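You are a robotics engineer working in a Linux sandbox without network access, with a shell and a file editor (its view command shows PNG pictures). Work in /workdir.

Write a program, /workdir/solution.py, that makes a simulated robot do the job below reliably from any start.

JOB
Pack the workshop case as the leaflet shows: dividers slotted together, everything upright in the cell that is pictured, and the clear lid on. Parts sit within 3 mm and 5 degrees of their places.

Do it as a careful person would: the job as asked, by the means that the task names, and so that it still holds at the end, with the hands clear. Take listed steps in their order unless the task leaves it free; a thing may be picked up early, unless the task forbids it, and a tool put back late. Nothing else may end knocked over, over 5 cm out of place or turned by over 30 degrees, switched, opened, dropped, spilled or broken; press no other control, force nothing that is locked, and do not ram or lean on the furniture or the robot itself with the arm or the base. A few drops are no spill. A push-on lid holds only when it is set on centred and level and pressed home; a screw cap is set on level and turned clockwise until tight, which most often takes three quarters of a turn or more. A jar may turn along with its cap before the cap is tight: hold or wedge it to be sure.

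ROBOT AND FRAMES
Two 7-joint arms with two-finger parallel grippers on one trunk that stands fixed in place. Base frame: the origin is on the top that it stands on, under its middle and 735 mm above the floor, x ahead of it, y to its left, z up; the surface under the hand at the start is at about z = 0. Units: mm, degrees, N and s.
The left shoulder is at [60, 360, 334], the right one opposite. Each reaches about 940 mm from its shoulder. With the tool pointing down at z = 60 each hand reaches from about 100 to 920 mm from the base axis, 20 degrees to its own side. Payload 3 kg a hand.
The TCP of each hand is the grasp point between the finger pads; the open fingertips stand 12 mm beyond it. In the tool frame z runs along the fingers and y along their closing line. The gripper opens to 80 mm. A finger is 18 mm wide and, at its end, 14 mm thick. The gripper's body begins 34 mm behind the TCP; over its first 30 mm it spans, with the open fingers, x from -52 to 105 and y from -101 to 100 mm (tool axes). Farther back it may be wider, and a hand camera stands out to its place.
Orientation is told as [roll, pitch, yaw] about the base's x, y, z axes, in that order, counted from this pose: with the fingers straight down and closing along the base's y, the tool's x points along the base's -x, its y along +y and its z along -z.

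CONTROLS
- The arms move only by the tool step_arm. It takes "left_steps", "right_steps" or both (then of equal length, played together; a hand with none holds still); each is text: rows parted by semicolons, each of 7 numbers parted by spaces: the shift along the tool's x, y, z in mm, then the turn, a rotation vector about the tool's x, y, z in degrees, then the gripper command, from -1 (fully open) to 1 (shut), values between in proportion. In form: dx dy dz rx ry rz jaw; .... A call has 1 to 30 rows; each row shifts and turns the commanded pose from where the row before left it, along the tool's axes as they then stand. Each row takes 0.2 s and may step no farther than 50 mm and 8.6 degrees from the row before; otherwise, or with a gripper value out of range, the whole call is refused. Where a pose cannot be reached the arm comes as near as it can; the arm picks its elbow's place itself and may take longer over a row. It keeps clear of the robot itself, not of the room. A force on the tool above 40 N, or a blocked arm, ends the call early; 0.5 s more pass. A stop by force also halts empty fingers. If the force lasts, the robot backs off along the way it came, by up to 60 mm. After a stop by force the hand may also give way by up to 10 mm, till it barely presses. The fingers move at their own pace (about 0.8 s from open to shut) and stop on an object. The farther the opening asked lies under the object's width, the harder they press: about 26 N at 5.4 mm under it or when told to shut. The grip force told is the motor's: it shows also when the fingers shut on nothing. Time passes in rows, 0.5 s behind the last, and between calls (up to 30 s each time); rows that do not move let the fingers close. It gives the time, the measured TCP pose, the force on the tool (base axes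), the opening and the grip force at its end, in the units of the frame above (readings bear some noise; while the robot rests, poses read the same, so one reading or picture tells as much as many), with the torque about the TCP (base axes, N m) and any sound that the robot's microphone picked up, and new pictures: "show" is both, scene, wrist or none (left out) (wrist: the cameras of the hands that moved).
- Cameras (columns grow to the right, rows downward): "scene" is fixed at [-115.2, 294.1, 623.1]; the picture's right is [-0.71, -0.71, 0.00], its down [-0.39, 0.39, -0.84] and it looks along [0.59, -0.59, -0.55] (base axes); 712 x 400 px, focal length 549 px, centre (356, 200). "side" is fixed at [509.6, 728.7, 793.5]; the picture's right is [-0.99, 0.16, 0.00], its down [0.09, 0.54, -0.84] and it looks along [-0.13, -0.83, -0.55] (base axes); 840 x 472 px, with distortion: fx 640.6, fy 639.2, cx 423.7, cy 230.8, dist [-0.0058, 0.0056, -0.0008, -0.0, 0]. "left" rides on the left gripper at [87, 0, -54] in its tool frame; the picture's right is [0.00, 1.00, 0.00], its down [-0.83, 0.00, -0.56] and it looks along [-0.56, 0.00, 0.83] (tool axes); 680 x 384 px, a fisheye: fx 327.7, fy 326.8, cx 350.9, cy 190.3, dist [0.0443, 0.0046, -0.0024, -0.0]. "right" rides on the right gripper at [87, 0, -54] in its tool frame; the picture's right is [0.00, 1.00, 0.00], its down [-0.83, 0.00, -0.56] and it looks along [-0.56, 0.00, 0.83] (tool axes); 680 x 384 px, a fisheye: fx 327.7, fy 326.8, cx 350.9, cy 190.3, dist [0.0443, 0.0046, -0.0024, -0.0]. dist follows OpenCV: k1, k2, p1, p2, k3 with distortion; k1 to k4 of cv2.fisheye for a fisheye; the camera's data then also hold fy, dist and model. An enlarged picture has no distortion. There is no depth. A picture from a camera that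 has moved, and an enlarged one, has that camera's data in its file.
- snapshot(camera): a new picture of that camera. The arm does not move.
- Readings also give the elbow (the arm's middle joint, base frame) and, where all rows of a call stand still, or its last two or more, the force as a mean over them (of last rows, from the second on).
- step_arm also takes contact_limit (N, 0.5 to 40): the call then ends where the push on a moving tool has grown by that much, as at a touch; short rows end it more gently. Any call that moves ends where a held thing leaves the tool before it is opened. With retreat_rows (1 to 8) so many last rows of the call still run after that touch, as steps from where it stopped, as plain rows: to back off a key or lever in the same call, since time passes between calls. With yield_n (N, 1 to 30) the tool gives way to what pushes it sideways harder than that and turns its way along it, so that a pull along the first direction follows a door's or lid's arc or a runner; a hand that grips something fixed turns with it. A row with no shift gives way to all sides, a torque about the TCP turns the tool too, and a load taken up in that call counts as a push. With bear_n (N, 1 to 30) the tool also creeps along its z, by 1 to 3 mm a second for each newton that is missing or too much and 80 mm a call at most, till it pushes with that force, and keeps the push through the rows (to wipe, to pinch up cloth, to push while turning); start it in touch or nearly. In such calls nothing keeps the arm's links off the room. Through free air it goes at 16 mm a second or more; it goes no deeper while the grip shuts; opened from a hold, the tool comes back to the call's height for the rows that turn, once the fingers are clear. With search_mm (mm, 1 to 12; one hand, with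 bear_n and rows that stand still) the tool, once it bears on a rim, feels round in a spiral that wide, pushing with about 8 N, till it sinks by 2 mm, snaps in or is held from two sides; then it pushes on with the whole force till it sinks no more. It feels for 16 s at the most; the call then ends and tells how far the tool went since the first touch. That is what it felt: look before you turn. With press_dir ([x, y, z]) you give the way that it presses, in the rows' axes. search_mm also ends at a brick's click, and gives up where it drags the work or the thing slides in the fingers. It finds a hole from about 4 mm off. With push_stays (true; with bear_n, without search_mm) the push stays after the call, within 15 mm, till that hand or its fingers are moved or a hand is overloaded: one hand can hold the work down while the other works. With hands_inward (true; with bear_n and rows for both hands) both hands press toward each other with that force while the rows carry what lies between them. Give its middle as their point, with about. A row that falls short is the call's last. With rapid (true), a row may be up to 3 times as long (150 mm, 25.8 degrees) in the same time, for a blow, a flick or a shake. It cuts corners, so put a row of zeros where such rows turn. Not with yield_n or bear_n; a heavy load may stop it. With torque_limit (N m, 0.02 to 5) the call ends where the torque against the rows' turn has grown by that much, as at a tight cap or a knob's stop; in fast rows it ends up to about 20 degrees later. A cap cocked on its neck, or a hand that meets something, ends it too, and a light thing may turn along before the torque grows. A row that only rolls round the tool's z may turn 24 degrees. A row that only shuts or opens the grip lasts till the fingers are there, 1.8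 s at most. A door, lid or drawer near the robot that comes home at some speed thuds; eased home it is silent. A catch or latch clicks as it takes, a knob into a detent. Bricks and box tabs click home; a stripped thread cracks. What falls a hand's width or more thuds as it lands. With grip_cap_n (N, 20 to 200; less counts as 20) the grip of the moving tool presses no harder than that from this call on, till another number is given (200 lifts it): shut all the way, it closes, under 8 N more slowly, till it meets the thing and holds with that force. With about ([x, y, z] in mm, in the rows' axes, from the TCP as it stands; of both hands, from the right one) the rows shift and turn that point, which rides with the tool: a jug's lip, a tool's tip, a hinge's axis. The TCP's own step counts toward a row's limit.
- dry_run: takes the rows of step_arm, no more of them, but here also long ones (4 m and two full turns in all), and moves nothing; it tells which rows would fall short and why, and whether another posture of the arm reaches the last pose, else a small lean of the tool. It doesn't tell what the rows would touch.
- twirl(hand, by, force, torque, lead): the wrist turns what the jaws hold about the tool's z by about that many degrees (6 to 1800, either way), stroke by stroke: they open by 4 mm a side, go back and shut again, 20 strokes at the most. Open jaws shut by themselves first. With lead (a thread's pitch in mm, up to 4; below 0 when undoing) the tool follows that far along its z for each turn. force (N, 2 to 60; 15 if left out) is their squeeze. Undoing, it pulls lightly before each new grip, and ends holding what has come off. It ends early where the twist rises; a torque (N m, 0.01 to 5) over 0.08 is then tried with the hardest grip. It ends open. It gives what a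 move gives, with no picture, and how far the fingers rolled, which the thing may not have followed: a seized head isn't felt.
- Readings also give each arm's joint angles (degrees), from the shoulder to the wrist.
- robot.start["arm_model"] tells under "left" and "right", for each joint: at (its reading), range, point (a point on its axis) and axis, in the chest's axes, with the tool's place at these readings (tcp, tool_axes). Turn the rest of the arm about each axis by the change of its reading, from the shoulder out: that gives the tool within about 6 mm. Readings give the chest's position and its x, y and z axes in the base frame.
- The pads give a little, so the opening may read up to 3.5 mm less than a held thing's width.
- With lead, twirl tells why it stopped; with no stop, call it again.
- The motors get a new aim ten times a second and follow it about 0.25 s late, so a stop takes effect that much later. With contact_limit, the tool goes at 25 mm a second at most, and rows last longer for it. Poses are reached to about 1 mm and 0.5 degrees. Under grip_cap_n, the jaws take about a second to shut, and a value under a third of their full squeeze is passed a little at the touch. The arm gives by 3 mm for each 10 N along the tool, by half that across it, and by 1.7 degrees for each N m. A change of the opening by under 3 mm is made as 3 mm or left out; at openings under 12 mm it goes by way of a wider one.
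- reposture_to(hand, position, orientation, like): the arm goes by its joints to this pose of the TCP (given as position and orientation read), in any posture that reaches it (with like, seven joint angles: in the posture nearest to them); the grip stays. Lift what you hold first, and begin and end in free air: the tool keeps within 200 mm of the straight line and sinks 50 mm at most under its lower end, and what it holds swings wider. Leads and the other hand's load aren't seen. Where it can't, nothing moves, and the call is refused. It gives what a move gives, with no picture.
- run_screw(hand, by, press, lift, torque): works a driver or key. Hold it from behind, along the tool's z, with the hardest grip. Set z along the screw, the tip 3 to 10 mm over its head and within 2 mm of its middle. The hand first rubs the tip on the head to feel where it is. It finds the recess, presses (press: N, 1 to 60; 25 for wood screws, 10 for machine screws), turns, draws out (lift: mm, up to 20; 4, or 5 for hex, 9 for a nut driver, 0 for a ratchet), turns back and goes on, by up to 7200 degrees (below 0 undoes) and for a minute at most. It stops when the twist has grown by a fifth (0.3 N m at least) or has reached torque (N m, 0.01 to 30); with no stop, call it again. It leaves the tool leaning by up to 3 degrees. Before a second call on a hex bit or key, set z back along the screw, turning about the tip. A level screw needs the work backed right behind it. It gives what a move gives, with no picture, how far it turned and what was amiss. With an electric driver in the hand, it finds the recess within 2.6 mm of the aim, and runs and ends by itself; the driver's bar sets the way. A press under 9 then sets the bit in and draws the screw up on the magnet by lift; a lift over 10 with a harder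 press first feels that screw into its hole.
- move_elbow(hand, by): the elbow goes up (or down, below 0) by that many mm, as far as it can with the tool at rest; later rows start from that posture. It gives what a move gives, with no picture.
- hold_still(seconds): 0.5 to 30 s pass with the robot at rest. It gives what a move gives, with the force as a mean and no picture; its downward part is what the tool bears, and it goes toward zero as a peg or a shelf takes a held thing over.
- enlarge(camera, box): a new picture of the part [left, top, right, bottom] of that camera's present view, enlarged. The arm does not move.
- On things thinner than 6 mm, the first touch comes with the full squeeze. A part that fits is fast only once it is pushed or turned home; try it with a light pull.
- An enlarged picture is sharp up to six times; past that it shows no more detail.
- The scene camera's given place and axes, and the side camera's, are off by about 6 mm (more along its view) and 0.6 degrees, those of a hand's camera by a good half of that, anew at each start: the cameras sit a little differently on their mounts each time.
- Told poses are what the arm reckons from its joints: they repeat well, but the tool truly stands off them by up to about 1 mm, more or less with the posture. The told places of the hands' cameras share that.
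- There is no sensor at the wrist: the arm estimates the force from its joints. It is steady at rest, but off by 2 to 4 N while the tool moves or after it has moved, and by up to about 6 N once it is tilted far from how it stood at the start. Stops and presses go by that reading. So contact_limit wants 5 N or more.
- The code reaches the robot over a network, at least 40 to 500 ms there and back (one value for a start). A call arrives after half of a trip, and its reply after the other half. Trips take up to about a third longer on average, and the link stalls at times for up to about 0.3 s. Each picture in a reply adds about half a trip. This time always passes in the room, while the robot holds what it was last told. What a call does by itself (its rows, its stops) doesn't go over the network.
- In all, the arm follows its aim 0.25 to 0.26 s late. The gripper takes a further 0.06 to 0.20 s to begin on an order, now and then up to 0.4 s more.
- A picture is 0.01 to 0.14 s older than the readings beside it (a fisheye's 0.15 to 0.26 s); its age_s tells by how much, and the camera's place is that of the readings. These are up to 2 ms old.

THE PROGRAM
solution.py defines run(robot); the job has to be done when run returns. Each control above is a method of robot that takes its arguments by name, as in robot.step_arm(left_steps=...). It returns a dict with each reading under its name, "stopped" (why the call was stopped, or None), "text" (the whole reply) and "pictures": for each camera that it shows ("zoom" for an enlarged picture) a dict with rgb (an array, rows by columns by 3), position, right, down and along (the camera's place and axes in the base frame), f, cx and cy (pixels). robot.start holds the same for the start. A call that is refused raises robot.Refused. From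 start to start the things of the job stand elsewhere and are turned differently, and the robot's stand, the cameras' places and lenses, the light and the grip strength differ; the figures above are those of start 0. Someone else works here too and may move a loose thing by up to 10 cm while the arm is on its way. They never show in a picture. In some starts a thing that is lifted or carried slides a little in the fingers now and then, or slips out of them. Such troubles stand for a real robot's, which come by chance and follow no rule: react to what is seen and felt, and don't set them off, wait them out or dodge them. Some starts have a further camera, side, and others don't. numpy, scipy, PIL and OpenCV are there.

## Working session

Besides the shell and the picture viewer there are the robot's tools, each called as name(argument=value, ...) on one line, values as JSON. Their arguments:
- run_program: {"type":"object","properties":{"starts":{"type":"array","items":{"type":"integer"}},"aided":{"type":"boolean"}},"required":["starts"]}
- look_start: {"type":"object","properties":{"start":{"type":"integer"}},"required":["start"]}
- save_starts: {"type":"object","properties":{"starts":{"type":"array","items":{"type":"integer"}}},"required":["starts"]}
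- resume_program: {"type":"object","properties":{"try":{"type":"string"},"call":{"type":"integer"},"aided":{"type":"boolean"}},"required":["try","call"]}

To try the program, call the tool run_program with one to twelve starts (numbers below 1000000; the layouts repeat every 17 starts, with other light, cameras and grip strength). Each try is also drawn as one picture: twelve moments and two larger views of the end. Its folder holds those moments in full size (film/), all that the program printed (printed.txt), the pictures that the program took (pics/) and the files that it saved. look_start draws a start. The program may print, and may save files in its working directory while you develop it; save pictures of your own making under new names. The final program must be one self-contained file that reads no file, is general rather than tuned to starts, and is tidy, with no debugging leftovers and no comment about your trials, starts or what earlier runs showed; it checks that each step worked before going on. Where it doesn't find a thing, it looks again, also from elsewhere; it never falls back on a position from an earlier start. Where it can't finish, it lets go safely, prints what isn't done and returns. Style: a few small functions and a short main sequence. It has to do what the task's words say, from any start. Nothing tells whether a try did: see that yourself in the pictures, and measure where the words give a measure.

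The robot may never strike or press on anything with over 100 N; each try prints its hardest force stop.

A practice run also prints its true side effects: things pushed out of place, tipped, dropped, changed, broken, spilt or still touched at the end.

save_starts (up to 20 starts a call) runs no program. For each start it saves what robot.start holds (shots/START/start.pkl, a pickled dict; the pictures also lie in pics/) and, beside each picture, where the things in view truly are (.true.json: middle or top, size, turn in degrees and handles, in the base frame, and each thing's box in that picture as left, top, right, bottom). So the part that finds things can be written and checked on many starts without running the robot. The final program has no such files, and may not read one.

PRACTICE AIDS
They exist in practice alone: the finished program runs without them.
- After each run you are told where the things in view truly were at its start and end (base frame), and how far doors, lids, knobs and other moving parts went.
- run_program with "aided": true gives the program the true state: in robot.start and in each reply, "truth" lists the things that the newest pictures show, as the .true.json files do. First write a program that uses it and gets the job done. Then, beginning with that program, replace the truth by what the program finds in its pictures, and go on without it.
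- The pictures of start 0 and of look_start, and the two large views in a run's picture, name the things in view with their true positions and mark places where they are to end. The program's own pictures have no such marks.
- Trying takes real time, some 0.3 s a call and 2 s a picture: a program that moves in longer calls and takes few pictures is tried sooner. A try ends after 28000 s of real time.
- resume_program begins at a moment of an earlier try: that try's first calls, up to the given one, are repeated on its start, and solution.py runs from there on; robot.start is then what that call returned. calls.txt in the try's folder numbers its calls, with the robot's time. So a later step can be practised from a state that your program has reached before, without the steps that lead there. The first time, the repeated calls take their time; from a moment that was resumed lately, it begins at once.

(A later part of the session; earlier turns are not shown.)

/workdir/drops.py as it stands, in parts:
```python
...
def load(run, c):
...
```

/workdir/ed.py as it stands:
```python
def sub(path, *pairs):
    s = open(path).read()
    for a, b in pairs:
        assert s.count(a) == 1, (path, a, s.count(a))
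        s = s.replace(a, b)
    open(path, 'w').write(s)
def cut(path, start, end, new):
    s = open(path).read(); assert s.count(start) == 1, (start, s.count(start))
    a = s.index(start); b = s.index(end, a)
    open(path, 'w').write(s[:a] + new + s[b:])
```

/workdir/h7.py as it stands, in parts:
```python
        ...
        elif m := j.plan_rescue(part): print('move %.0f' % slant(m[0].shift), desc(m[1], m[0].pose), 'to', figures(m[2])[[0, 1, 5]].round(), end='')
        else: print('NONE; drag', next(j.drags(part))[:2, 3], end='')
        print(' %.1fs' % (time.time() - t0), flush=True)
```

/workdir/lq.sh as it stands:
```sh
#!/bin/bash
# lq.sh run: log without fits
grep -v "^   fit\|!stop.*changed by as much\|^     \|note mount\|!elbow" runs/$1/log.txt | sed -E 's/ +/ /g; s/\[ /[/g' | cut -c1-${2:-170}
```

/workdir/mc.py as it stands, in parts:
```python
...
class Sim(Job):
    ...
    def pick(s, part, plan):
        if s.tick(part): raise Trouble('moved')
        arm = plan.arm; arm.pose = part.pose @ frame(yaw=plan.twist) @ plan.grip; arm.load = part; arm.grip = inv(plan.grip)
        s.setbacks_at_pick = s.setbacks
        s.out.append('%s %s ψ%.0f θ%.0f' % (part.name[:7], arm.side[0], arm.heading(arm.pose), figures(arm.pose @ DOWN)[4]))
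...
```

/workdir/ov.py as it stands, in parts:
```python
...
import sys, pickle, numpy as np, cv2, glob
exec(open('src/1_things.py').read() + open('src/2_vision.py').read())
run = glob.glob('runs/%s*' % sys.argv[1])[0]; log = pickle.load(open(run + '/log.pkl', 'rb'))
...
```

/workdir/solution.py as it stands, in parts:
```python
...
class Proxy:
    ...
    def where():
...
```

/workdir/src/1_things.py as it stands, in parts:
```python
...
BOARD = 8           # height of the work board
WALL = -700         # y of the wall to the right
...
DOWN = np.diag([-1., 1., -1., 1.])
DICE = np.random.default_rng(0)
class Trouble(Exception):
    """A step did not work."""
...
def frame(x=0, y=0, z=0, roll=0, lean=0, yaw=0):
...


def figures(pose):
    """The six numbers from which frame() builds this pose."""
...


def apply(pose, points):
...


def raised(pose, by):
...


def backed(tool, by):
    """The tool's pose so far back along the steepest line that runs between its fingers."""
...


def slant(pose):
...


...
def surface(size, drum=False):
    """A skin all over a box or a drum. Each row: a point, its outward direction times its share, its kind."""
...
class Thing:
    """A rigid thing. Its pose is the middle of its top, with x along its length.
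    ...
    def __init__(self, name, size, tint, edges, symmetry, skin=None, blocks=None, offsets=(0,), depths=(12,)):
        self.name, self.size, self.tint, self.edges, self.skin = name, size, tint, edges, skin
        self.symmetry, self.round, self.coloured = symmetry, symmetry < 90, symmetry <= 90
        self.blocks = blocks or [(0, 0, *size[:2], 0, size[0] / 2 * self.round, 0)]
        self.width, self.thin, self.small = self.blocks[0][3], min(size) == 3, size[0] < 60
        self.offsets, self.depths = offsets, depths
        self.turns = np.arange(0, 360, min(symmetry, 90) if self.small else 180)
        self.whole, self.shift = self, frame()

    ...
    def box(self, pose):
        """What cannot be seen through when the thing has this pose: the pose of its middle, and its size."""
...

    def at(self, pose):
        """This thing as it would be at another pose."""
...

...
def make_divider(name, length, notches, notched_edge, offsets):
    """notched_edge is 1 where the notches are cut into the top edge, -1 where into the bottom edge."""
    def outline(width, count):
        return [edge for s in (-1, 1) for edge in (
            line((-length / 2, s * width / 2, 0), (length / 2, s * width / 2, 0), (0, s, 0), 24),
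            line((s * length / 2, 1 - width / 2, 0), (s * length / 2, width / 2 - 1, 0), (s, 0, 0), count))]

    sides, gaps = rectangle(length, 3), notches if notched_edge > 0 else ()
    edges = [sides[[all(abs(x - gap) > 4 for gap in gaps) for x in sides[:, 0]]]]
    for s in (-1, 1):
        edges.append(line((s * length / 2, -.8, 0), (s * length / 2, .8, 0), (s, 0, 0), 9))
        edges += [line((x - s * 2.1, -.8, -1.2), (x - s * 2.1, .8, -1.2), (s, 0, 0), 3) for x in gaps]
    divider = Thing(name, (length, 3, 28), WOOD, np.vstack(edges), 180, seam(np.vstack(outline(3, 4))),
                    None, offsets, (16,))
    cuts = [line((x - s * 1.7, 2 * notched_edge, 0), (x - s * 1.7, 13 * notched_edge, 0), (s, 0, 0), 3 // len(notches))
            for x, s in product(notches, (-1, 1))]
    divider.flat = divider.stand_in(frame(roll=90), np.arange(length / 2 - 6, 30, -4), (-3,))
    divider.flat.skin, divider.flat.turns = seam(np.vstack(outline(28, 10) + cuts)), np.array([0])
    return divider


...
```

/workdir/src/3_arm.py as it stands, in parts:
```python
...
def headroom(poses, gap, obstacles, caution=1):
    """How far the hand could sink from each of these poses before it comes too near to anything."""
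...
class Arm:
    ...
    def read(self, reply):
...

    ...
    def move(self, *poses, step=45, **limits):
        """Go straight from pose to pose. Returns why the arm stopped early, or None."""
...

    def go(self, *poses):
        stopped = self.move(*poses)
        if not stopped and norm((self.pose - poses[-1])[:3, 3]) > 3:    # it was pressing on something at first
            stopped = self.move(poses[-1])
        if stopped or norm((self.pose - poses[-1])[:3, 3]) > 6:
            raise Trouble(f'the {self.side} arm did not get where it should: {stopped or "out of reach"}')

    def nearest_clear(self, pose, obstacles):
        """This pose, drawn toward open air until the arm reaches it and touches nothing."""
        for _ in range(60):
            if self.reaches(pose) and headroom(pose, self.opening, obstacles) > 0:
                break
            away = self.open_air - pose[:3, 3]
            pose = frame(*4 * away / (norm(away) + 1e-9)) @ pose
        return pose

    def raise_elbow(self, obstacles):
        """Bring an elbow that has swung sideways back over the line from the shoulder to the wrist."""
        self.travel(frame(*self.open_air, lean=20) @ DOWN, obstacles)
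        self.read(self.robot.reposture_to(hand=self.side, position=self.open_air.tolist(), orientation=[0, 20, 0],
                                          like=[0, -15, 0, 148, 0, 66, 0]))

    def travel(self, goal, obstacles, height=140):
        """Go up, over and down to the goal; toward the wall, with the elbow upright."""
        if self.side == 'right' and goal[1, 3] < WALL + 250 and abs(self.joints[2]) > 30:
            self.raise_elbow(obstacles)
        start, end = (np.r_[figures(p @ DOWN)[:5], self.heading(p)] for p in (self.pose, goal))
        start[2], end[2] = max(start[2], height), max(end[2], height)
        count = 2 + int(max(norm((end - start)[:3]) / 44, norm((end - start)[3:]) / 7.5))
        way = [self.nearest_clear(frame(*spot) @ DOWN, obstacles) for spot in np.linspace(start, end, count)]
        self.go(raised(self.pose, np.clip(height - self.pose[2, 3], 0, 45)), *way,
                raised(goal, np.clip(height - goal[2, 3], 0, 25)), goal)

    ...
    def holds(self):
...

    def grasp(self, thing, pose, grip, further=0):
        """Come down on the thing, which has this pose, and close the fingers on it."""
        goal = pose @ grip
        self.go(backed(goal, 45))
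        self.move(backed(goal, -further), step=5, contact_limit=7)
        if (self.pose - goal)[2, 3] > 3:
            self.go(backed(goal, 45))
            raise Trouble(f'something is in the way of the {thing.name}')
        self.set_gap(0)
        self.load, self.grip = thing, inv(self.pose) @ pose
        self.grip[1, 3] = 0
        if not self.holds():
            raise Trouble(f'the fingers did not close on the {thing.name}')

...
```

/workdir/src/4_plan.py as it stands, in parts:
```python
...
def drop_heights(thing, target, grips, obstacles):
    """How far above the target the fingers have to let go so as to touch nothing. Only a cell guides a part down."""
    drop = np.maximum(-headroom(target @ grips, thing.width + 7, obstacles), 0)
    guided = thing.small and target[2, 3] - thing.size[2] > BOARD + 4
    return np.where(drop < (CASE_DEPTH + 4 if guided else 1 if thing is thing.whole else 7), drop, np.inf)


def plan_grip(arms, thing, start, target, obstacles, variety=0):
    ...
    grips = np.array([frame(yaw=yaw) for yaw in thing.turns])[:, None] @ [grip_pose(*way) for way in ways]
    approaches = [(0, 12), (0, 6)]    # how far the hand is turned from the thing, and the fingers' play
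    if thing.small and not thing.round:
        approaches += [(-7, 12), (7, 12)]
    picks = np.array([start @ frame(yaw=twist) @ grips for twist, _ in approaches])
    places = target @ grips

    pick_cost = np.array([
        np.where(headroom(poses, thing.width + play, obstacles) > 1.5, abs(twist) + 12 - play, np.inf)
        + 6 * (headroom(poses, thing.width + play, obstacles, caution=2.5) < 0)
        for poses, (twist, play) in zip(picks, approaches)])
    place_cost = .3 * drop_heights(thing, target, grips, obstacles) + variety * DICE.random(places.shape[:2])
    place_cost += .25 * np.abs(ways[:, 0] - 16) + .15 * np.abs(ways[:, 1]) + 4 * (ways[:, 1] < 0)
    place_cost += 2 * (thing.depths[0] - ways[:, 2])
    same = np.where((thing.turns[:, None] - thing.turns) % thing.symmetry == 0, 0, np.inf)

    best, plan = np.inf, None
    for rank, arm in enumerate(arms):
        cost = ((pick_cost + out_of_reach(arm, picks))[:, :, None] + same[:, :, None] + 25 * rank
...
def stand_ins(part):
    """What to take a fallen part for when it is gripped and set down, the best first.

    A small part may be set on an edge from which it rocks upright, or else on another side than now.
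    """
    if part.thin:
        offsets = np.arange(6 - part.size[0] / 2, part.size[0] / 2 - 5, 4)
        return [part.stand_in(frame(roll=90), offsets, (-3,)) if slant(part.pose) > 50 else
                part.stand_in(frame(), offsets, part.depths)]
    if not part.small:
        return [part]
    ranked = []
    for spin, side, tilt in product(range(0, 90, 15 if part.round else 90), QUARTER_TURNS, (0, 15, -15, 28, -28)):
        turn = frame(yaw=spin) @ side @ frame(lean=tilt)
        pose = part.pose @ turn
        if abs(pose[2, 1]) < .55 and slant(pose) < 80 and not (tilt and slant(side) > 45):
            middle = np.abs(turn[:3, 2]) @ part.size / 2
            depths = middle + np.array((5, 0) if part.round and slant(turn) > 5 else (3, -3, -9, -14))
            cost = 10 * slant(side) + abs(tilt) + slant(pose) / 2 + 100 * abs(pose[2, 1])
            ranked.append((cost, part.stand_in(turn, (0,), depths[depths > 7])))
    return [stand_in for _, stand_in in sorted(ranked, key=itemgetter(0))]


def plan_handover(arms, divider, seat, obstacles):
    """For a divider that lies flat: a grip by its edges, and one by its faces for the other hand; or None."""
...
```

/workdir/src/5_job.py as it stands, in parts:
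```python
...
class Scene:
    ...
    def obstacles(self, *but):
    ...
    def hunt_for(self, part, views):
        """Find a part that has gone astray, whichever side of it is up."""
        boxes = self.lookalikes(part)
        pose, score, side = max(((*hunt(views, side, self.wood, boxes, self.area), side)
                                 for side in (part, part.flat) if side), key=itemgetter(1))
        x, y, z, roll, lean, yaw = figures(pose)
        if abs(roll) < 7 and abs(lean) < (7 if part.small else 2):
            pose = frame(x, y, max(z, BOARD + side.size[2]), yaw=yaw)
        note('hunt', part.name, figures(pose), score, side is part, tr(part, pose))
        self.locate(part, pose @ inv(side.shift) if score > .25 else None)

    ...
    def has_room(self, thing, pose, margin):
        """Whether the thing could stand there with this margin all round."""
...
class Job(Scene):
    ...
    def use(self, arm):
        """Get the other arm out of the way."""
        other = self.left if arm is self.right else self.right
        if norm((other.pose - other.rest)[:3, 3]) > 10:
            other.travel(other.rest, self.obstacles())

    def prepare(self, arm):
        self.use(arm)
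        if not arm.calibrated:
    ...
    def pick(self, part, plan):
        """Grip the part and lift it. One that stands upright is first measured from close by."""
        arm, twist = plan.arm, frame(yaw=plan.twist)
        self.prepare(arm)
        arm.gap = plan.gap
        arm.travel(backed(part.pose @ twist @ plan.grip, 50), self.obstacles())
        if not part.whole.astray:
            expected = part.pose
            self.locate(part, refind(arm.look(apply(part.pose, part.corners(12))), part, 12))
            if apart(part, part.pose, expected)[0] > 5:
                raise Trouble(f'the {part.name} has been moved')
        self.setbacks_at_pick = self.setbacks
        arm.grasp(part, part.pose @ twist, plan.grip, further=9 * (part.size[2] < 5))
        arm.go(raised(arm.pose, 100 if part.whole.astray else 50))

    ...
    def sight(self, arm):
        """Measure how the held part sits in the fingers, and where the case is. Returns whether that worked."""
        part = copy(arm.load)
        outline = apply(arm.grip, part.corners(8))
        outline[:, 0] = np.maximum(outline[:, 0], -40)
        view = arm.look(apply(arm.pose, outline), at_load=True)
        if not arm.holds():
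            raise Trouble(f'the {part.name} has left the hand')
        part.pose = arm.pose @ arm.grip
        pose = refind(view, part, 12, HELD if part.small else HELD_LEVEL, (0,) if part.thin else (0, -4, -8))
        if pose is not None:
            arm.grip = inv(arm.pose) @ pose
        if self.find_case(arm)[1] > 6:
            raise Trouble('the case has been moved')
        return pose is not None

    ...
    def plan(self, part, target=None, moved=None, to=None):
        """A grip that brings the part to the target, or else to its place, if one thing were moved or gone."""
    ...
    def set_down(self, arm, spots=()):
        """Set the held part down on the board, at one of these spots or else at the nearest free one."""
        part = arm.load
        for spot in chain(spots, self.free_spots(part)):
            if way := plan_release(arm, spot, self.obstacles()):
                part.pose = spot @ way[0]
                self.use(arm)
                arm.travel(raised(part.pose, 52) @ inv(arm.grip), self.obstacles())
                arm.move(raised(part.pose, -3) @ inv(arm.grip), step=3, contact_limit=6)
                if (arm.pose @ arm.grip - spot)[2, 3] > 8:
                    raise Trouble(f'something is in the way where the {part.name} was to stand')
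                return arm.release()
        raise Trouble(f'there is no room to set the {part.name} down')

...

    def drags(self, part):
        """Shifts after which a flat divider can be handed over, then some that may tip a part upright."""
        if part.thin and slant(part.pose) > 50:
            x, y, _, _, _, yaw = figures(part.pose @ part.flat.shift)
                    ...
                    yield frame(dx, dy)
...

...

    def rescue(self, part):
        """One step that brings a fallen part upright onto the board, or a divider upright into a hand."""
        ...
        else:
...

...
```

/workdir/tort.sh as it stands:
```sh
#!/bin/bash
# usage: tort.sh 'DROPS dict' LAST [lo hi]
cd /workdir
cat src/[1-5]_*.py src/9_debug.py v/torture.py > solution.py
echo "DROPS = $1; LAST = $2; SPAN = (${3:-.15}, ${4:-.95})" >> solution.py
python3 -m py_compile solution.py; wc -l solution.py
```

```bash
cd /workdir && python3 - <<'E'
from ed import *
sub('src/1_things.py',
("np.arange(length / 2 - 6, 30, -4), (-3,))", "np.arange(length / 2 - 6, 30, -4), (3,))"),
("""        self.offsets, self.depths = offsets, depths
""", """        self.sheet, self.offsets, self.depths = size[2] <= 3, offsets, depths
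"""))
sub('src/4_plan.py',
("offsets, (-3,)) if", "offsets, (3,)) if"),
("""        np.where(headroom(poses, thing.width + play, obstacles) > 1.5, abs(twist) + 12 - play, np.inf)
        + 6 * (headroom(poses, thing.width + play, obstacles, caution=2.5) < 0)
        for poses, (twist, play) in zip(picks, approaches)])""",
"""        np.where(headroom(poses, thing.width + play, obstacles) > 1.5, abs(twist) + 12 - play, np.inf)
        + 6 * (headroom(poses, thing.width + play, obstacles, caution=2.5) < 0)
        for poses, (twist, play) in zip(raised(picks, 4 * thing.sheet), approaches)])"""),
("else 1 if thing is thing.whole else 7)", "else 1 if thing is thing.whole else 2 if thing.sheet else 7)"))
cut('src/3_arm.py', "    def go(self, *poses):", "    def nearest_clear", """    def go(self, *poses):
        stopped = self.move(*poses)
        if not stopped and norm((self.pose - poses[-1])[:3, 3]) > 3:    # it was pressing on something at first
            stopped = self.move(poses[-1])
        if self.load and not self.holds():
            raise Trouble(f'the {self.load.name} has left the hand')
        if stopped or norm((self.pose - poses[-1])[:3, 3]) > 6:
            raise Trouble(f'the {self.side} arm did not get where it should: {stopped or "out of reach"}')

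    def touch_down(self, goal, further=3):
        \"\"\"Sink to the goal and a little further, or until something is met. Returns how far above it the tool is.\"\"\"
        if not self.move(backed(goal, 8), step=5, contact_limit=7):
            self.move(backed(goal, -further), step=1.5, contact_limit=7)
        return (self.pose - goal)[2, 3]

""")
cut('src/3_arm.py', "    def raise_elbow", "        start, end = (np.r_", """    def straighten(self):
        \"\"\"Bring an elbow that has swung sideways back over the line from the shoulder to the wrist.\"\"\"
        x, y, z, *angles = figures(self.pose @ DOWN).tolist()
        self.read(self.robot.reposture_to(hand=self.side, position=[x, y, z], orientation=angles,
                                          like=[0, -15, 0, 148, 0, 66, 0]))

    def travel(self, goal, obstacles, height=140):
        \"\"\"Go up, over and down to the goal; toward the wall, with the elbow upright.\"\"\"
        if self.side == 'right' and goal[1, 3] < WALL + 250 and abs(self.joints[2]) > 30:
            self.travel(frame(*self.open_air, lean=20) @ DOWN, obstacles)
            self.straighten()
""")
cut('src/3_arm.py', "    def grasp(", "            self.go(backed(goal, 45))\n            raise", """    def grasp(self, thing, pose, grip):
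        \"\"\"Come down on the thing, which has this pose, and close the fingers on it.\"\"\"
        goal = pose @ grip
        self.go(backed(goal, 45))
        if self.touch_down(goal, 3 * thing.sheet) > (1.8 if thing.sheet else 3):
""")
sub('src/5_job.py',
("            pose = frame(x, y, max(z, BOARD + side.size[2]), yaw=yaw)", "            pose = frame(x, y, z if z > BOARD + side.size[2] + 2.5 else BOARD + side.size[2], yaw=yaw)"),
("plan.grip, further=9 * (part.size[2] < 5))", "plan.grip)"),
("""            other.travel(other.rest, self.obstacles())
""", """            other.travel(other.rest, self.obstacles())
            if other is self.left and abs(other.joints[2]) > 60:
                other.straighten()
"""),
("""        if not arm.holds():
            raise Trouble(f'the {part.name} has left the hand')
        part.pose = arm.pose""", """        part.pose = arm.pose"""),
("""                arm.move(raised(part.pose, -3) @ inv(arm.grip), step=3, contact_limit=6)
                if (arm.pose @ arm.grip - spot)[2, 3] > 8:
""", """                if arm.touch_down(part.pose @ inv(arm.grip)) > 8:
"""))
cut('src/5_job.py', "    def drags(self, part):", "    def rescue(", """    def pushes(self, part):
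        \"\"\"Headings and lengths: those that let a flat divider be handed over, then some that may tip a part up.\"\"\"
        if part.thin and slant(part.pose) > 50:
            x, y, _, _, _, yaw = figures(part.pose @ part.flat.shift)
            for length, turn in product(range(10, 90, 10), range(0, 360, 90)):
                midway, end = (frame(x, y, BOARD + 3, yaw=yaw + turn) @ frame(share * length, yaw=-turn)
                               for share in (.5, 1))
                if (self.has_room(part.flat, midway, -5) and self.has_room(part.flat, end, -1)
                        and self.plan_handover(part.at(end @ inv(part.flat.shift)))):
                    yield yaw + turn, length + 3
        for heading in DICE.normal(np.degrees(np.arctan2(*-part.pose[1::-1, 2])), 60, 30):
            yield heading, 25

    def nudge(self, part):
        \"\"\"Push a part that cannot be gripped, near its top, with the side of the shut fingers.\"\"\"
        skin = apply(part.pose, surface(part.box(part.pose)[1], part.round)[:, :3])
        level = max(skin[:, 2].max() - 12, skin[:, 2].min())
        skin = skin[skin[:, 2] >= level]
        point = Thing(part.name, (1, 1, 1), None, None, 360, depths=(0,))
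        point.whole, point.turns = part, np.array([90, 270])
        for heading, length in self.pushes(part):
            middle = frame(*skin[:, :2].mean(0), level, yaw=heading)
            start = middle @ frame(apply(inv(middle), skin)[:, 0].min() - 19)
            if plan := self.plan(point.at(start), start @ frame(length + 5)):
                arm, plan.arm.gap = plan.arm, 0
                self.use(arm)
                arm.travel(raised(start @ plan.grip, 30), self.obstacles())
                if arm.touch_down(start @ plan.grip, 1) < 3:
                    arm.move(frame(*start[:3, 0] * (length + 5)) @ arm.pose, step=3, contact_limit=10)
                return arm.go(raised(arm.pose, 50))
        raise Trouble(f'the {part.name} lies where the hands do not get at it')

""")
sub('h7.py', ("next(j.drags(part))[:2, 3]", "next(j.pushes(part))"))
E
(OMP_NUM_THREADS=1 timeout 550 python3 h7.py '029*' > v/h7a.txt 2>&1 & OMP_NUM_THREADS=1 timeout 550 python3 h7.py '030*' > v/h7b.txt 2>&1; wait); cat v/h7a.txt | cut -c1-150; grep NONE v/h7b.txt; tail -3 v/h7b.txt
```

```text
0 long divider [350.0, -301.0, 44.0] slant 90: handover left head -223 world roll/lean [ 0. 16.] rel lean 16 at [31.  0. 11.] -> [-28.   0.  -1.] 40.0
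1 short divider [391.0, -231.0, 10.0] slant 90: move 90 left head -183 world roll/lean [0. 4.] rel lean 4 at [ 5.  0. 10.] to [ 401. -199.   -0.] 5.2s
2 short divider [321.0, -378.0, 32.0] slant 90: move 90 left head 2 world roll/lean [ 0. -5.] rel lean 12 at [-5.  0. 11.] to [ 401. -199.   -0.] 6.6s
3 short divider [272.0, -434.0, 49.0] slant 23: direct right head -2 world roll/lean [ 1. 47.] rel lean 24 at [-28.   0.  -1.] 0.1s
4 short divider [309.0, -235.0, 10.0] slant 90: NONE; drag (np.float64(179.4069060122493), 33) 1.7s
6 short divider [428.0, -444.0, 43.0] slant 90: move 90 right head 2 world roll/lean [ 0. 16.] rel lean 16 at [ 1.  0. 11.] to [ 401. -210.   -0.] 5.5
7 short divider [399.0, -179.0, 10.0] slant 90: handover left head -179 world roll/lean [0. 8.] rel lean 8 at [31.  0. 10.] -> [-24.   0.  -2.] 16.0 0
8 short divider [280.0, -454.0, 44.0] slant 90: move 90 right head 5 world roll/lean [ 0. 24.] rel lean 24 at [15. -0. 12.] to [ 376. -212.  180.] 17.
9 short divider [329.0, -313.0, 44.0] slant 90: move 90 left head -25 world roll/lean [ 0. 16.] rel lean 16 at [-5.  0. 11.] to [ 401. -211.    0.] 4.
10 short divider [381.0, -242.0, 21.0] slant 0: move 0 right head 0 world roll/lean [0. 4.] rel lean 4 at [ 9.  0. -3.] to [ 377. -247.   90.] 2.6s
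11 short divider [366.0, -331.0, 47.0] slant 90: move 90 left head 4 world roll/lean [ 0. 16.] rel lean 16 at [-5.  0. 11.] to [ 401. -211.    0.] 4.8
12 long divider [307.0, -358.0, 43.0] slant 8: direct left head -267 world roll/lean [2. 8.] rel lean 16 at [28.  0. -2.] 0.1s
13 short divider [403.0, -226.0, 10.0] slant 90: move 90 left head -181 world roll/lean [0. 4.] rel lean 4 at [17.  0. 10.] to [ 402. -199.   -0.] 6.0
14 short divider [323.0, -154.0, 22.0] slant 0: direct right head -0 world roll/lean [ 0. 24.] rel lean 24 at [-28.   0.  -1.] 0.1s
15 short divider [423.0, -184.0, 10.0] slant 90: handover left head -178 world roll/lean [ 0. 16.] rel lean 16 at [31.  0. 11.] -> [-24.   0.  -2.] 16
0 timer [268.0, -454.0, 51.0] slant 142: NONE; drag (np.float64(-193.51167180943077), 25) 0.3s
2 magnet tub [273.0, -391.0, 56.0] slant 56: NONE; drag (np.float64(42.03183144161979), 25) 3.1s
6 yellow cube [324.0, -343.0, 61.0] slant 49: NONE; drag (np.float64(-54.48194803948141), 25) 1.2s
9 timer [272.0, -410.0, 58.0] slant 46: move 15 right head 1 world roll/lean [29. 15.] rel lean 40 at [  0.   0. -14.] to [ 264. -540. -178.] 1.5s
11 magnet tub [216.0, -109.0, 31.0] slant 0: move 0 left head 12 world roll/lean [-0. 16.] rel lean 16 at [  0.   0. -11.] to [ 216. -120.  -88.] 0.3s
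12 green roll [291.0, -567.0, 19.0] slant 0: move 0 right head -31 world roll/lean [ 0. 16.] rel lean 16 at [0. 0. 0.] to [ 288. -564.  -88.] 0.1s
```

```bash
cd /workdir && python3 - <<'E'
from ed import *
sub('src/5_job.py',
("level = max(skin[:, 2].max() - 12, skin[:, 2].min())", "level = max(skin[:, 2].max() - 12, skin[:, 2].min(), BOARD)"),
("point.whole, point.turns = part, np.array([90, 270])", "point.whole, point.small, point.turns = part, False, np.array([90, 270])"))
E
cat > la.sh <<'E'
#!/bin/bash
# la.sh run: actions only
./lq.sh $1 200 | grep -v "note rim\|note sunk\|^survey\|note result\|^track\|^rescue\|heard: \|^calib\|on purpose\|^END" | awk '/note hunt/ {h++; if (h==2) print; next} {print; h=0}' | sed -E 's/ note hunt//; s/\[call ([0-9]+) t [0-9]+\]/@\1/; s/ twist 0//; s/\.([0-9])[0-9]/.\1/g' | cut -c1-${2:-135}
E
chmod +x la.sh; ./tort.sh '{i:1 for i in range(4,14)}' 14
```

```text
1482 solution.py
```

run_program(starts=[10,2,5], aided=true)

```text
start 10: the program ran to its end; ended at 2725 s after 1453 calls; force stops 0; side effects: none; picture: runs/035_start10/film.png
truly, at the start (base frame, mm): workshop case middle [307.0, -370.0, 25.0], turned -90.0 degrees; long divider middle [402.0, -205.0, 22.0], turned 0.0 degrees; short divider middle [457.0, -155.0, 22.0], turned 0.0 degrees; short divider middle [457.0, -105.0, 22.0], turned 0.0 degrees; short divider middle [322.0, -155.0, 22.0], turned 0.0 degrees; pink note cube middle [492.0, -550.0, 31.0], turned -90.0 degrees; yellow note cube middle [327.0, -632.0, 31.0], turned -90.0 degrees; green note cube middle [242.0, -550.0, 31.0], turned -90.0 degrees; blue note cube middle [492.0, -632.0, 31.0], turned -90.0 degrees; pin tub middle [409.0, -632.0, 31.0], turned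 -90.0 degrees; timer middle [327.0, -550.0, 28.0], turned -90.0 degrees; magnet tub middle [232.0, -102.0, 31.0], turned -90.0 degrees; red sticker roll middle [409.0, -550.0, 19.0], turned -90.0 degrees; green sticker roll middle [242.0, -632.0, 19.0], turned -90.0 degrees; clear lid middle [467.0, -370.0, 37.0], turned -90.0 degrees; blue ink cartridge middle [487.0, 15.0, 60.0], turned -90.0 degrees
truly, at the end (base frame, mm): workshop case middle [303.0, -339.0, 25.0], turned -96.0 degrees; long divider middle [303.0, -339.0, 28.0], turned -96.0 degrees; short divider middle [303.0, -340.0, 28.0], turned -6.0 degrees; short divider middle [298.0, -396.0, 28.0], turned -6.0 degrees; short divider middle [309.0, -283.0, 28.0], turned -6.0 degrees; pink note cube middle [339.0, -260.0, 37.0], turned -96.0 degrees; yellow note cube middle [333.0, -316.0, 37.0], turned 84.0 degrees; green note cube middle [329.0, -372.0, 37.0], turned -96.0 degrees; blue note cube middle [323.0, -427.0, 37.0], turned 174.0 degrees; pin tub middle [285.0, -250.0, 37.0], turned -123.0 degrees; timer middle [279.0, -309.0, 39.0], turned -137.0 degrees; magnet tub middle [232.0, -102.0, 31.0], turned -90.0 degrees; red sticker roll middle [410.0, -550.0, 19.0], turned -90.0 degrees; green sticker roll middle [242.0, -632.0, 19.0], turned -90.0 degrees; clear lid middle [469.0, -370.0, 37.0], turned -91.0 degrees; red barrel middle [487.0, 265.0, 55.0], turned -90.0 degrees
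the short divider does not go in
dropped on purpose
dropped on purpose
the yellow cube has left the hand
dropped on purpose
the right arm did not get where it should: stopped in row 2 (right hand): the held thing left the tool; the commanded pose is now the measured one
the blue cube has left the hand
dropped on purpose
dropped on purpose
dropped on purpose
something is in the way of the timer
the timer lies where the hands do not get at it
the timer lies where the hands do not get at it
the case is not where it was looked for
Not packed: timer, red roll, magnet tub, green roll, lid

start 2: the program ran to its end; ended at 2363 s after 1203 calls; force stops 0; side effects: none; picture: runs/035_start2/film.png
truly, at the start (base frame, mm): workshop case middle [287.0, -369.0, 25.0], turned -89.0 degrees; long divider middle [379.0, -203.0, 22.0], turned 1.0 degrees; short divider middle [433.0, -152.0, 22.0], turned 1.0 degrees; short divider middle [432.0, -102.0, 22.0], turned 1.0 degrees; short divider middle [298.0, -154.0, 22.0], turned 1.0 degrees; pink note cube middle [475.0, -546.0, 31.0], turned -89.0 degrees; yellow note cube middle [312.0, -631.0, 31.0], turned -89.0 degrees; green note cube middle [225.0, -550.0, 31.0], turned -89.0 degrees; blue note cube middle [477.0, -628.0, 31.0], turned -89.0 degrees; pin tub middle [394.0, -629.0, 31.0], turned -89.0 degrees; timer middle [310.0, -549.0, 28.0], turned -89.0 degrees; magnet tub middle [207.0, -103.0, 31.0], turned -89.0 degrees; red sticker roll middle [392.0, -547.0, 19.0], turned -89.0 degrees; green sticker roll middle [227.0, -632.0, 19.0], turned -89.0 degrees; clear lid middle [447.0, -366.0, 37.0], turned -89.0 degrees; blue ink cartridge middle [487.0, 15.0, 60.0], turned -90.0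 degrees
truly, at the end (base frame, mm): workshop case middle [275.0, -341.0, 25.0], turned -93.0 degrees; long divider middle [275.0, -341.0, 28.0], turned -93.0 degrees; short divider middle [272.0, -397.0, 28.0], turned -3.0 degrees; short divider middle [275.0, -341.0, 28.0], turned -3.0 degrees; short divider middle [278.0, -285.0, 28.0], turned -3.0 degrees; pink note cube middle [308.0, -260.0, 37.0], turned 177.0 degrees; yellow note cube middle [303.0, -315.0, 37.0], turned -93.0 degrees; green note cube middle [302.0, -371.0, 37.0], turned -3.0 degrees; blue note cube middle [298.0, -426.0, 37.0], turned 86.0 degrees; pin tub middle [253.0, -256.0, 37.0], turned -127.0 degrees; timer middle [249.0, -312.0, 34.0], turned -93.0 degrees; magnet tub middle [207.0, -102.0, 31.0], turned -89.0 degrees; red sticker roll middle [231.0, -425.0, 40.0], turned -63.0 degrees; green sticker roll middle [227.0, -632.0, 19.0], turned -89.0 degrees; clear lid middle [447.0, -366.0, 37.0], turned -89.0 degrees; red barrel middle [487.0, 265.0, 55.0], turned -90.0 degrees
dropped on purpose
dropped on purpose
dropped on purpose
dropped on purpose
dropped on purpose
dropped on purpose
the timer has been moved
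dropped on purpose
the red roll lies where the hands do not get at it
the red roll lies where the hands do not get at it
the red roll lies where the hands do not get at it
the red roll lies where the hands do not get at it
Not packed: red roll, magnet tub, green roll, lid

start 5: the program ran to its end; ended at 3438 s after 1552 calls; force stops 1, the hardest at 40 N; side effects: none; picture: runs/035_start5/film.png
truly, at the start (base frame, mm): workshop case middle [290.0, -375.0, 25.0], turned -89.0 degrees; long divider middle [382.0, -208.0, 22.0], turned 1.0 degrees; short divider middle [436.0, -157.0, 22.0], turned 1.0 degrees; short divider middle [435.0, -107.0, 22.0], turned 1.0 degrees; short divider middle [301.0, -159.0, 22.0], turned 1.0 degrees; pink note cube middle [478.0, -551.0, 31.0], turned -89.0 degrees; yellow note cube middle [314.0, -636.0, 31.0], turned -89.0 degrees; green note cube middle [228.0, -556.0, 31.0], turned -89.0 degrees; blue note cube middle [479.0, -633.0, 31.0], turned -89.0 degrees; pin tub middle [396.0, -635.0, 31.0], turned -89.0 degrees; timer middle [313.0, -554.0, 28.0], turned -89.0 degrees; magnet tub middle [210.0, -108.0, 31.0], turned -89.0 degrees; red sticker roll middle [395.0, -553.0, 19.0], turned -89.0 degrees; green sticker roll middle [229.0, -638.0, 19.0], turned -89.0 degrees; clear lid middle [450.0, -372.0, 37.0], turned -89.0 degrees; blue ink cartridge middle [487.0, 15.0, 60.0], turned -90.0 degrees
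truly, at the end (base frame, mm): workshop case middle [291.0, -362.0, 25.0], turned -91.0 degrees; long divider middle [291.0, -362.0, 28.0], turned -91.0 degrees; short divider middle [292.0, -306.0, 28.0], turned -1.0 degrees; short divider middle [291.0, -362.0, 28.0], turned -1.0 degrees; short divider middle [290.0, -418.0, 28.0], turned -1.0 degrees; pink note cube middle [320.0, -278.0, 37.0], turned -91.0 degrees; yellow note cube middle [319.0, -335.0, 37.0], turned -1.0 degrees; green note cube middle [318.0, -391.0, 37.0], turned -1.0 degrees; blue note cube middle [316.0, -446.0, 37.0], turned -3.0 degrees; pin tub middle [264.0, -277.0, 37.0], turned -145.0 degrees; timer middle [287.0, -633.0, 28.0], turned 91.0 degrees; magnet tub middle [210.0, -108.0, 31.0], turned -89.0 degrees; red sticker roll middle [396.0, -551.0, 19.0], turned -91.0 degrees; green sticker roll middle [205.0, -648.0, 19.0], turned -87.0 degrees; clear lid middle [450.0, -372.0, 37.0], turned -89.0 degrees; red barrel middle [487.0, 265.0, 55.0], turned -90.0 degrees
dropped on purpose
dropped on purpose
dropped on purpose
the green cube is not where it was looked for
dropped on purpose
dropped on purpose
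dropped on purpose
the fingers did not close on the timer
the fingers did not close on the timer
the fingers did not close on the timer
something is in the way of the timer
Not packed: timer, red roll, magnet tub, green roll, lid
```

```bash
cd /workdir; ./la.sh 035_start10 125 | sed -n '/^pick.*pink/,$p' | grep -v "^put_in\|^PACKED" | cut -c1-128
```

```text
pick @224 pink cube right yaw -0 lean 16 off [0. 0. 0.0] gap 62
DROP pink cube 9 11 12
 pink cube [337.0 -287.1 60.1 9.7 -3.4 177.7] 1.1 True TRUE [336.0, -290.0] top 60.0 yaw -92.0 tilt 0
pick @274 yellow cube right yaw 90 lean 32 off [0. 0. 0.9] gap 62
DROP yellow cube 2 5 12
 yellow cube [399.7 -588.1 54.3 56.8 55.3 46.3] 1.8 True TRUE [379.0, -582.0] top 86.0 yaw -97.0 tilt 73
pick @322 yellow cube right yaw 75 lean 36 off [0. 0. 4.] gap 58.0
set_down @329 right yellow cube gap 45.6
 yellow cube [375.3 -231.9 34.7 87.8 -0.1 -3.5] 1.6 True TRUE [377.0, -211.0] top 58.0 yaw 177.0 tilt 90
pick @356 yellow cube right yaw 86 lean 52 off [0. 0. -0.2] gap 56.0
set_down @363 right yellow cube gap 49.8
 yellow cube [277.0 -208.5 54. 0. 0. -3.4] 1.7 True TRUE [277.0, -211.0] top 54.0 yaw 87.0 tilt 0
pick @392 yellow cube right yaw 87 lean 32 off [0. 0. 0.9] gap 62
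 !stop call 402 stopped in row 4 (right hand): the held thing left the tool; the commanded pose is now the measured one
 TROUBLE call 402 the yellow cube has left the hand
 yellow cube [281.4 -218.0 54. 0. 0. 167.4] 1.7 True TRUE [282.0, -219.0] top 54.0 yaw 78.0 tilt 0
pick @436 yellow cube right yaw 77 lean 28 off [-0. -8. 0.8] gap 62
 note left [0.3 -0.2 -0.2 0.2 0.0 0.0] 0.0
pick @463 green cube right yaw -0 lean 16 off [0. 0. 0.0] gap 62
DROP green cube 1 4 9
 green cube [245.1 -551.1 54. 0. 0. 89.5] 1.6 True TRUE [244.0, -550.0] top 54.0 yaw -90.0 tilt 0
pick @511 green cube right yaw -0 lean 16 off [0. 0. 0.0] gap 62
 note left [-0.0 -0.1 15.8 0.2 0.1 -0.3 ] 15.79683703160183
make_way @538 blue cube
pick @538 blue cube right yaw -90 lean 0 off [0. 0. -2.] gap 62
set_down @547 right blue cube gap 49.5
pick @553 blue cube right yaw -92 lean 4 off [-8. 0. -1.4] gap 62
 !stop call 562 stopped in row 2 (right hand): the held thing left the tool; the commanded pose is now the measured one
 TROUBLE call 562 the right arm did not get where it should: stopped in row 2 (right hand): the held thing left the tool; the
 TROUBLE call 565 the blue cube has left the hand
 blue cube [500.1 -627.3 54. 0. 0. 173.4] 1.4 True TRUE [500.0, -626.0] top 54.0 yaw -97.0 tilt 0
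make_way @599 blue cube
pick @599 blue cube right yaw -97 lean 0 off [0. 0. -2.] gap 62
set_down @608 right blue cube gap 49.5
pick @614 blue cube right yaw -92 lean 4 off [0. 8. -1.4] gap 62
DROP blue cube 3 6 18
 blue cube [469.6 -592.8 54. 0. 0. 102.0] 1.7 True TRUE [470.0, -591.0] top 54.0 yaw -78.0 tilt 0
pick @662 blue cube right yaw 12 lean 16 off [0. 0. 0.0] gap 62
 note left [0.6 0.2 -0.4 -0.1 -0.0 -0.1] 0.0
pick @689 pin tub right yaw 90 lean 32 off [0. 0. 0.9] gap 62
DROP pin tub 2 5 14
 pin tub [407.9 -615.6 53. 0. 0. 87.7] 1.0 True TRUE [407.0, -616.0] top 53.0 yaw -94.0 tilt 0
pick @737 pin tub right yaw 58 lean 24 off [0. 0. 0.6] gap 62
 note left [0.1 -0.7 -0.0 -0.3 0.1 0.0] 0.0
pick @764 timer right yaw -1 lean 24 off [0. 0. 2.6] gap 62
DROP timer 7 9 10
 timer [278.9 -353.6 61.8 0.5 41.9 -92.5] 1.2 True TRUE [279.0, -341.0] top 78.0 yaw -92.0 tilt 42
nudge @812 timer
 timer [280.3 -353.9 61.1 1.8 -42.4 85.7] 1.2 True TRUE [281.0, -341.0] top 78.0 yaw -92.0 tilt 42
nudge @838 timer
 timer [281.5 -346. 60.3 45.1 0.7 -4.6] 1.1 True TRUE [282.0, -333.0] top 79.0 yaw -93.0 tilt 45
nudge @864 timer
 timer [262.3 -332.8 60.9 44.3 0.1 -4.7] 1.2 True TRUE [263.0, -320.0] top 78.0 yaw -93.0 tilt 43
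pick @890 timer left yaw -275 lean 52 off [0. 0. -8.3] gap 62.0
 TROUBLE call 895 something is in the way of the timer
 timer [262.5 -332.8 61.3 2.2 43.9 -91.6] 1.1 True TRUE [263.0, -320.0] top 78.0 yaw -93.0 tilt 43
nudge @928 timer
 timer [281.1 -338.9 60.8 -43.0 -0.6 174.5] 1.2 True TRUE [282.0, -326.0] top 78.0 yaw -95.0 tilt 42
nudge @954 timer
 timer [273.7 -323.0 60.4 0.3 44.6 -99.1] 1.1 True TRUE [275.0, -310.0] top 78.0 yaw -98.0 tilt 43
nudge @980 timer
 timer [280.5 -318.9 60.2 0.6 -46.1 79.1] 1.1 True TRUE [283.0, -306.0] top 79.0 yaw -100.0 tilt 45
nudge @1006 timer
 timer [285.5 -315.3 60.2 -46.5 -1.0 167.8 ] 1.1 True TRUE [288.0, -302.0] top 79.0 yaw -101.0 tilt 45
nudge @1032 timer
 timer [285.0 -310.0 60.4 -0.8 45.0 -103.1] 1.1 True TRUE [288.0, -297.0] top 78.0 yaw -102.0 tilt 44
nudge @1058 timer
 timer [285.5 -310. 60.1 -1.9 -45.8 78.3] 1.1 True TRUE [288.0, -297.0] top 79.0 yaw -102.0 tilt 44
nudge @1084 timer
 timer [285.4 -310.0 59.8 -0.8 -45.7 77.9] 1.1 True TRUE [288.0, -297.0] top 79.0 yaw -102.0 tilt 44
nudge @1110 timer
 timer [289.9 -311.1 60.5 -1.5 44.9 -102.9] 1.1 True TRUE [293.0, -298.0] top 79.0 yaw -101.0 tilt 44
nudge @1136 timer
 timer [289.6 -311.1 60.4 1.1 -45.3 76.9 ] 1.1 True TRUE [292.0, -298.0] top 79.0 yaw -101.0 tilt 44
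nudge @1162 timer
 timer [287.1 -310.6 60.6 1.2 44.9 -101.4] 1.1 True TRUE [289.0, -298.0] top 78.0 yaw -102.0 tilt 44
nudge @1188 timer
 timer [299.7 -317.8 60.8 2.3 -43.5 76.4] 1.1 True TRUE [302.0, -305.0] top 78.0 yaw -101.0 tilt 42
nudge @1214 timer
 timer [292.8 -311.8 60.6 -43.6 2.3 168.5] 1.1 True TRUE [295.0, -299.0] top 78.0 yaw -101.0 tilt 43
nudge @1240 timer
 timer [292.8 -311.8 60.9 -43.8 1.2 168.8] 1.1 True TRUE [295.0, -299.0] top 78.0 yaw -101.0 tilt 43
nudge @1266 timer
 timer [294.0 -314.4 54.4 56.8 0.4 -10.8] 1.1 True TRUE [297.0, -299.0] top 76.0 yaw -101.0 tilt 57
nudge @1292 timer
 timer [295.0 -314.4 56.1 53.8 0.8 -12.5 ] 1.1 True TRUE [298.0, -298.0] top 76.0 yaw -101.0 tilt 56
nudge @1318 timer
 timer [295.4 -316.9 53.7 61.1 0.7 -11.1] 1.0 True TRUE [298.0, -300.0] top 76.0 yaw -101.0 tilt 61
nudge @1344 timer
 timer [295.9 -316.3 54.0 -61.0 -2.3 168.5 ] 1.0 True TRUE [298.0, -300.0] top 76.0 yaw -101.0 tilt 61
nudge @1370 timer
 timer [329.4 -431.9 52.3 0.2 12.1 85.9] 0.5 True TRUE [279.0, -309.0] top 64.0 yaw -137.0 tilt 90
nudge @1396 timer
 TROUBLE call 1396 the timer lies where the hands do not get at it
 timer [329.9 -431.8 52.0 11.4 0.5 176.5] 0.6 True TRUE [279.0, -309.0] top 64.0 yaw -137.0 tilt 90
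nudge @1428 timer
 TROUBLE call 1428 the timer lies where the hands do not get at it
 TROUBLE call 1439 the case is not where it was looked for
GAVE UP timer
```

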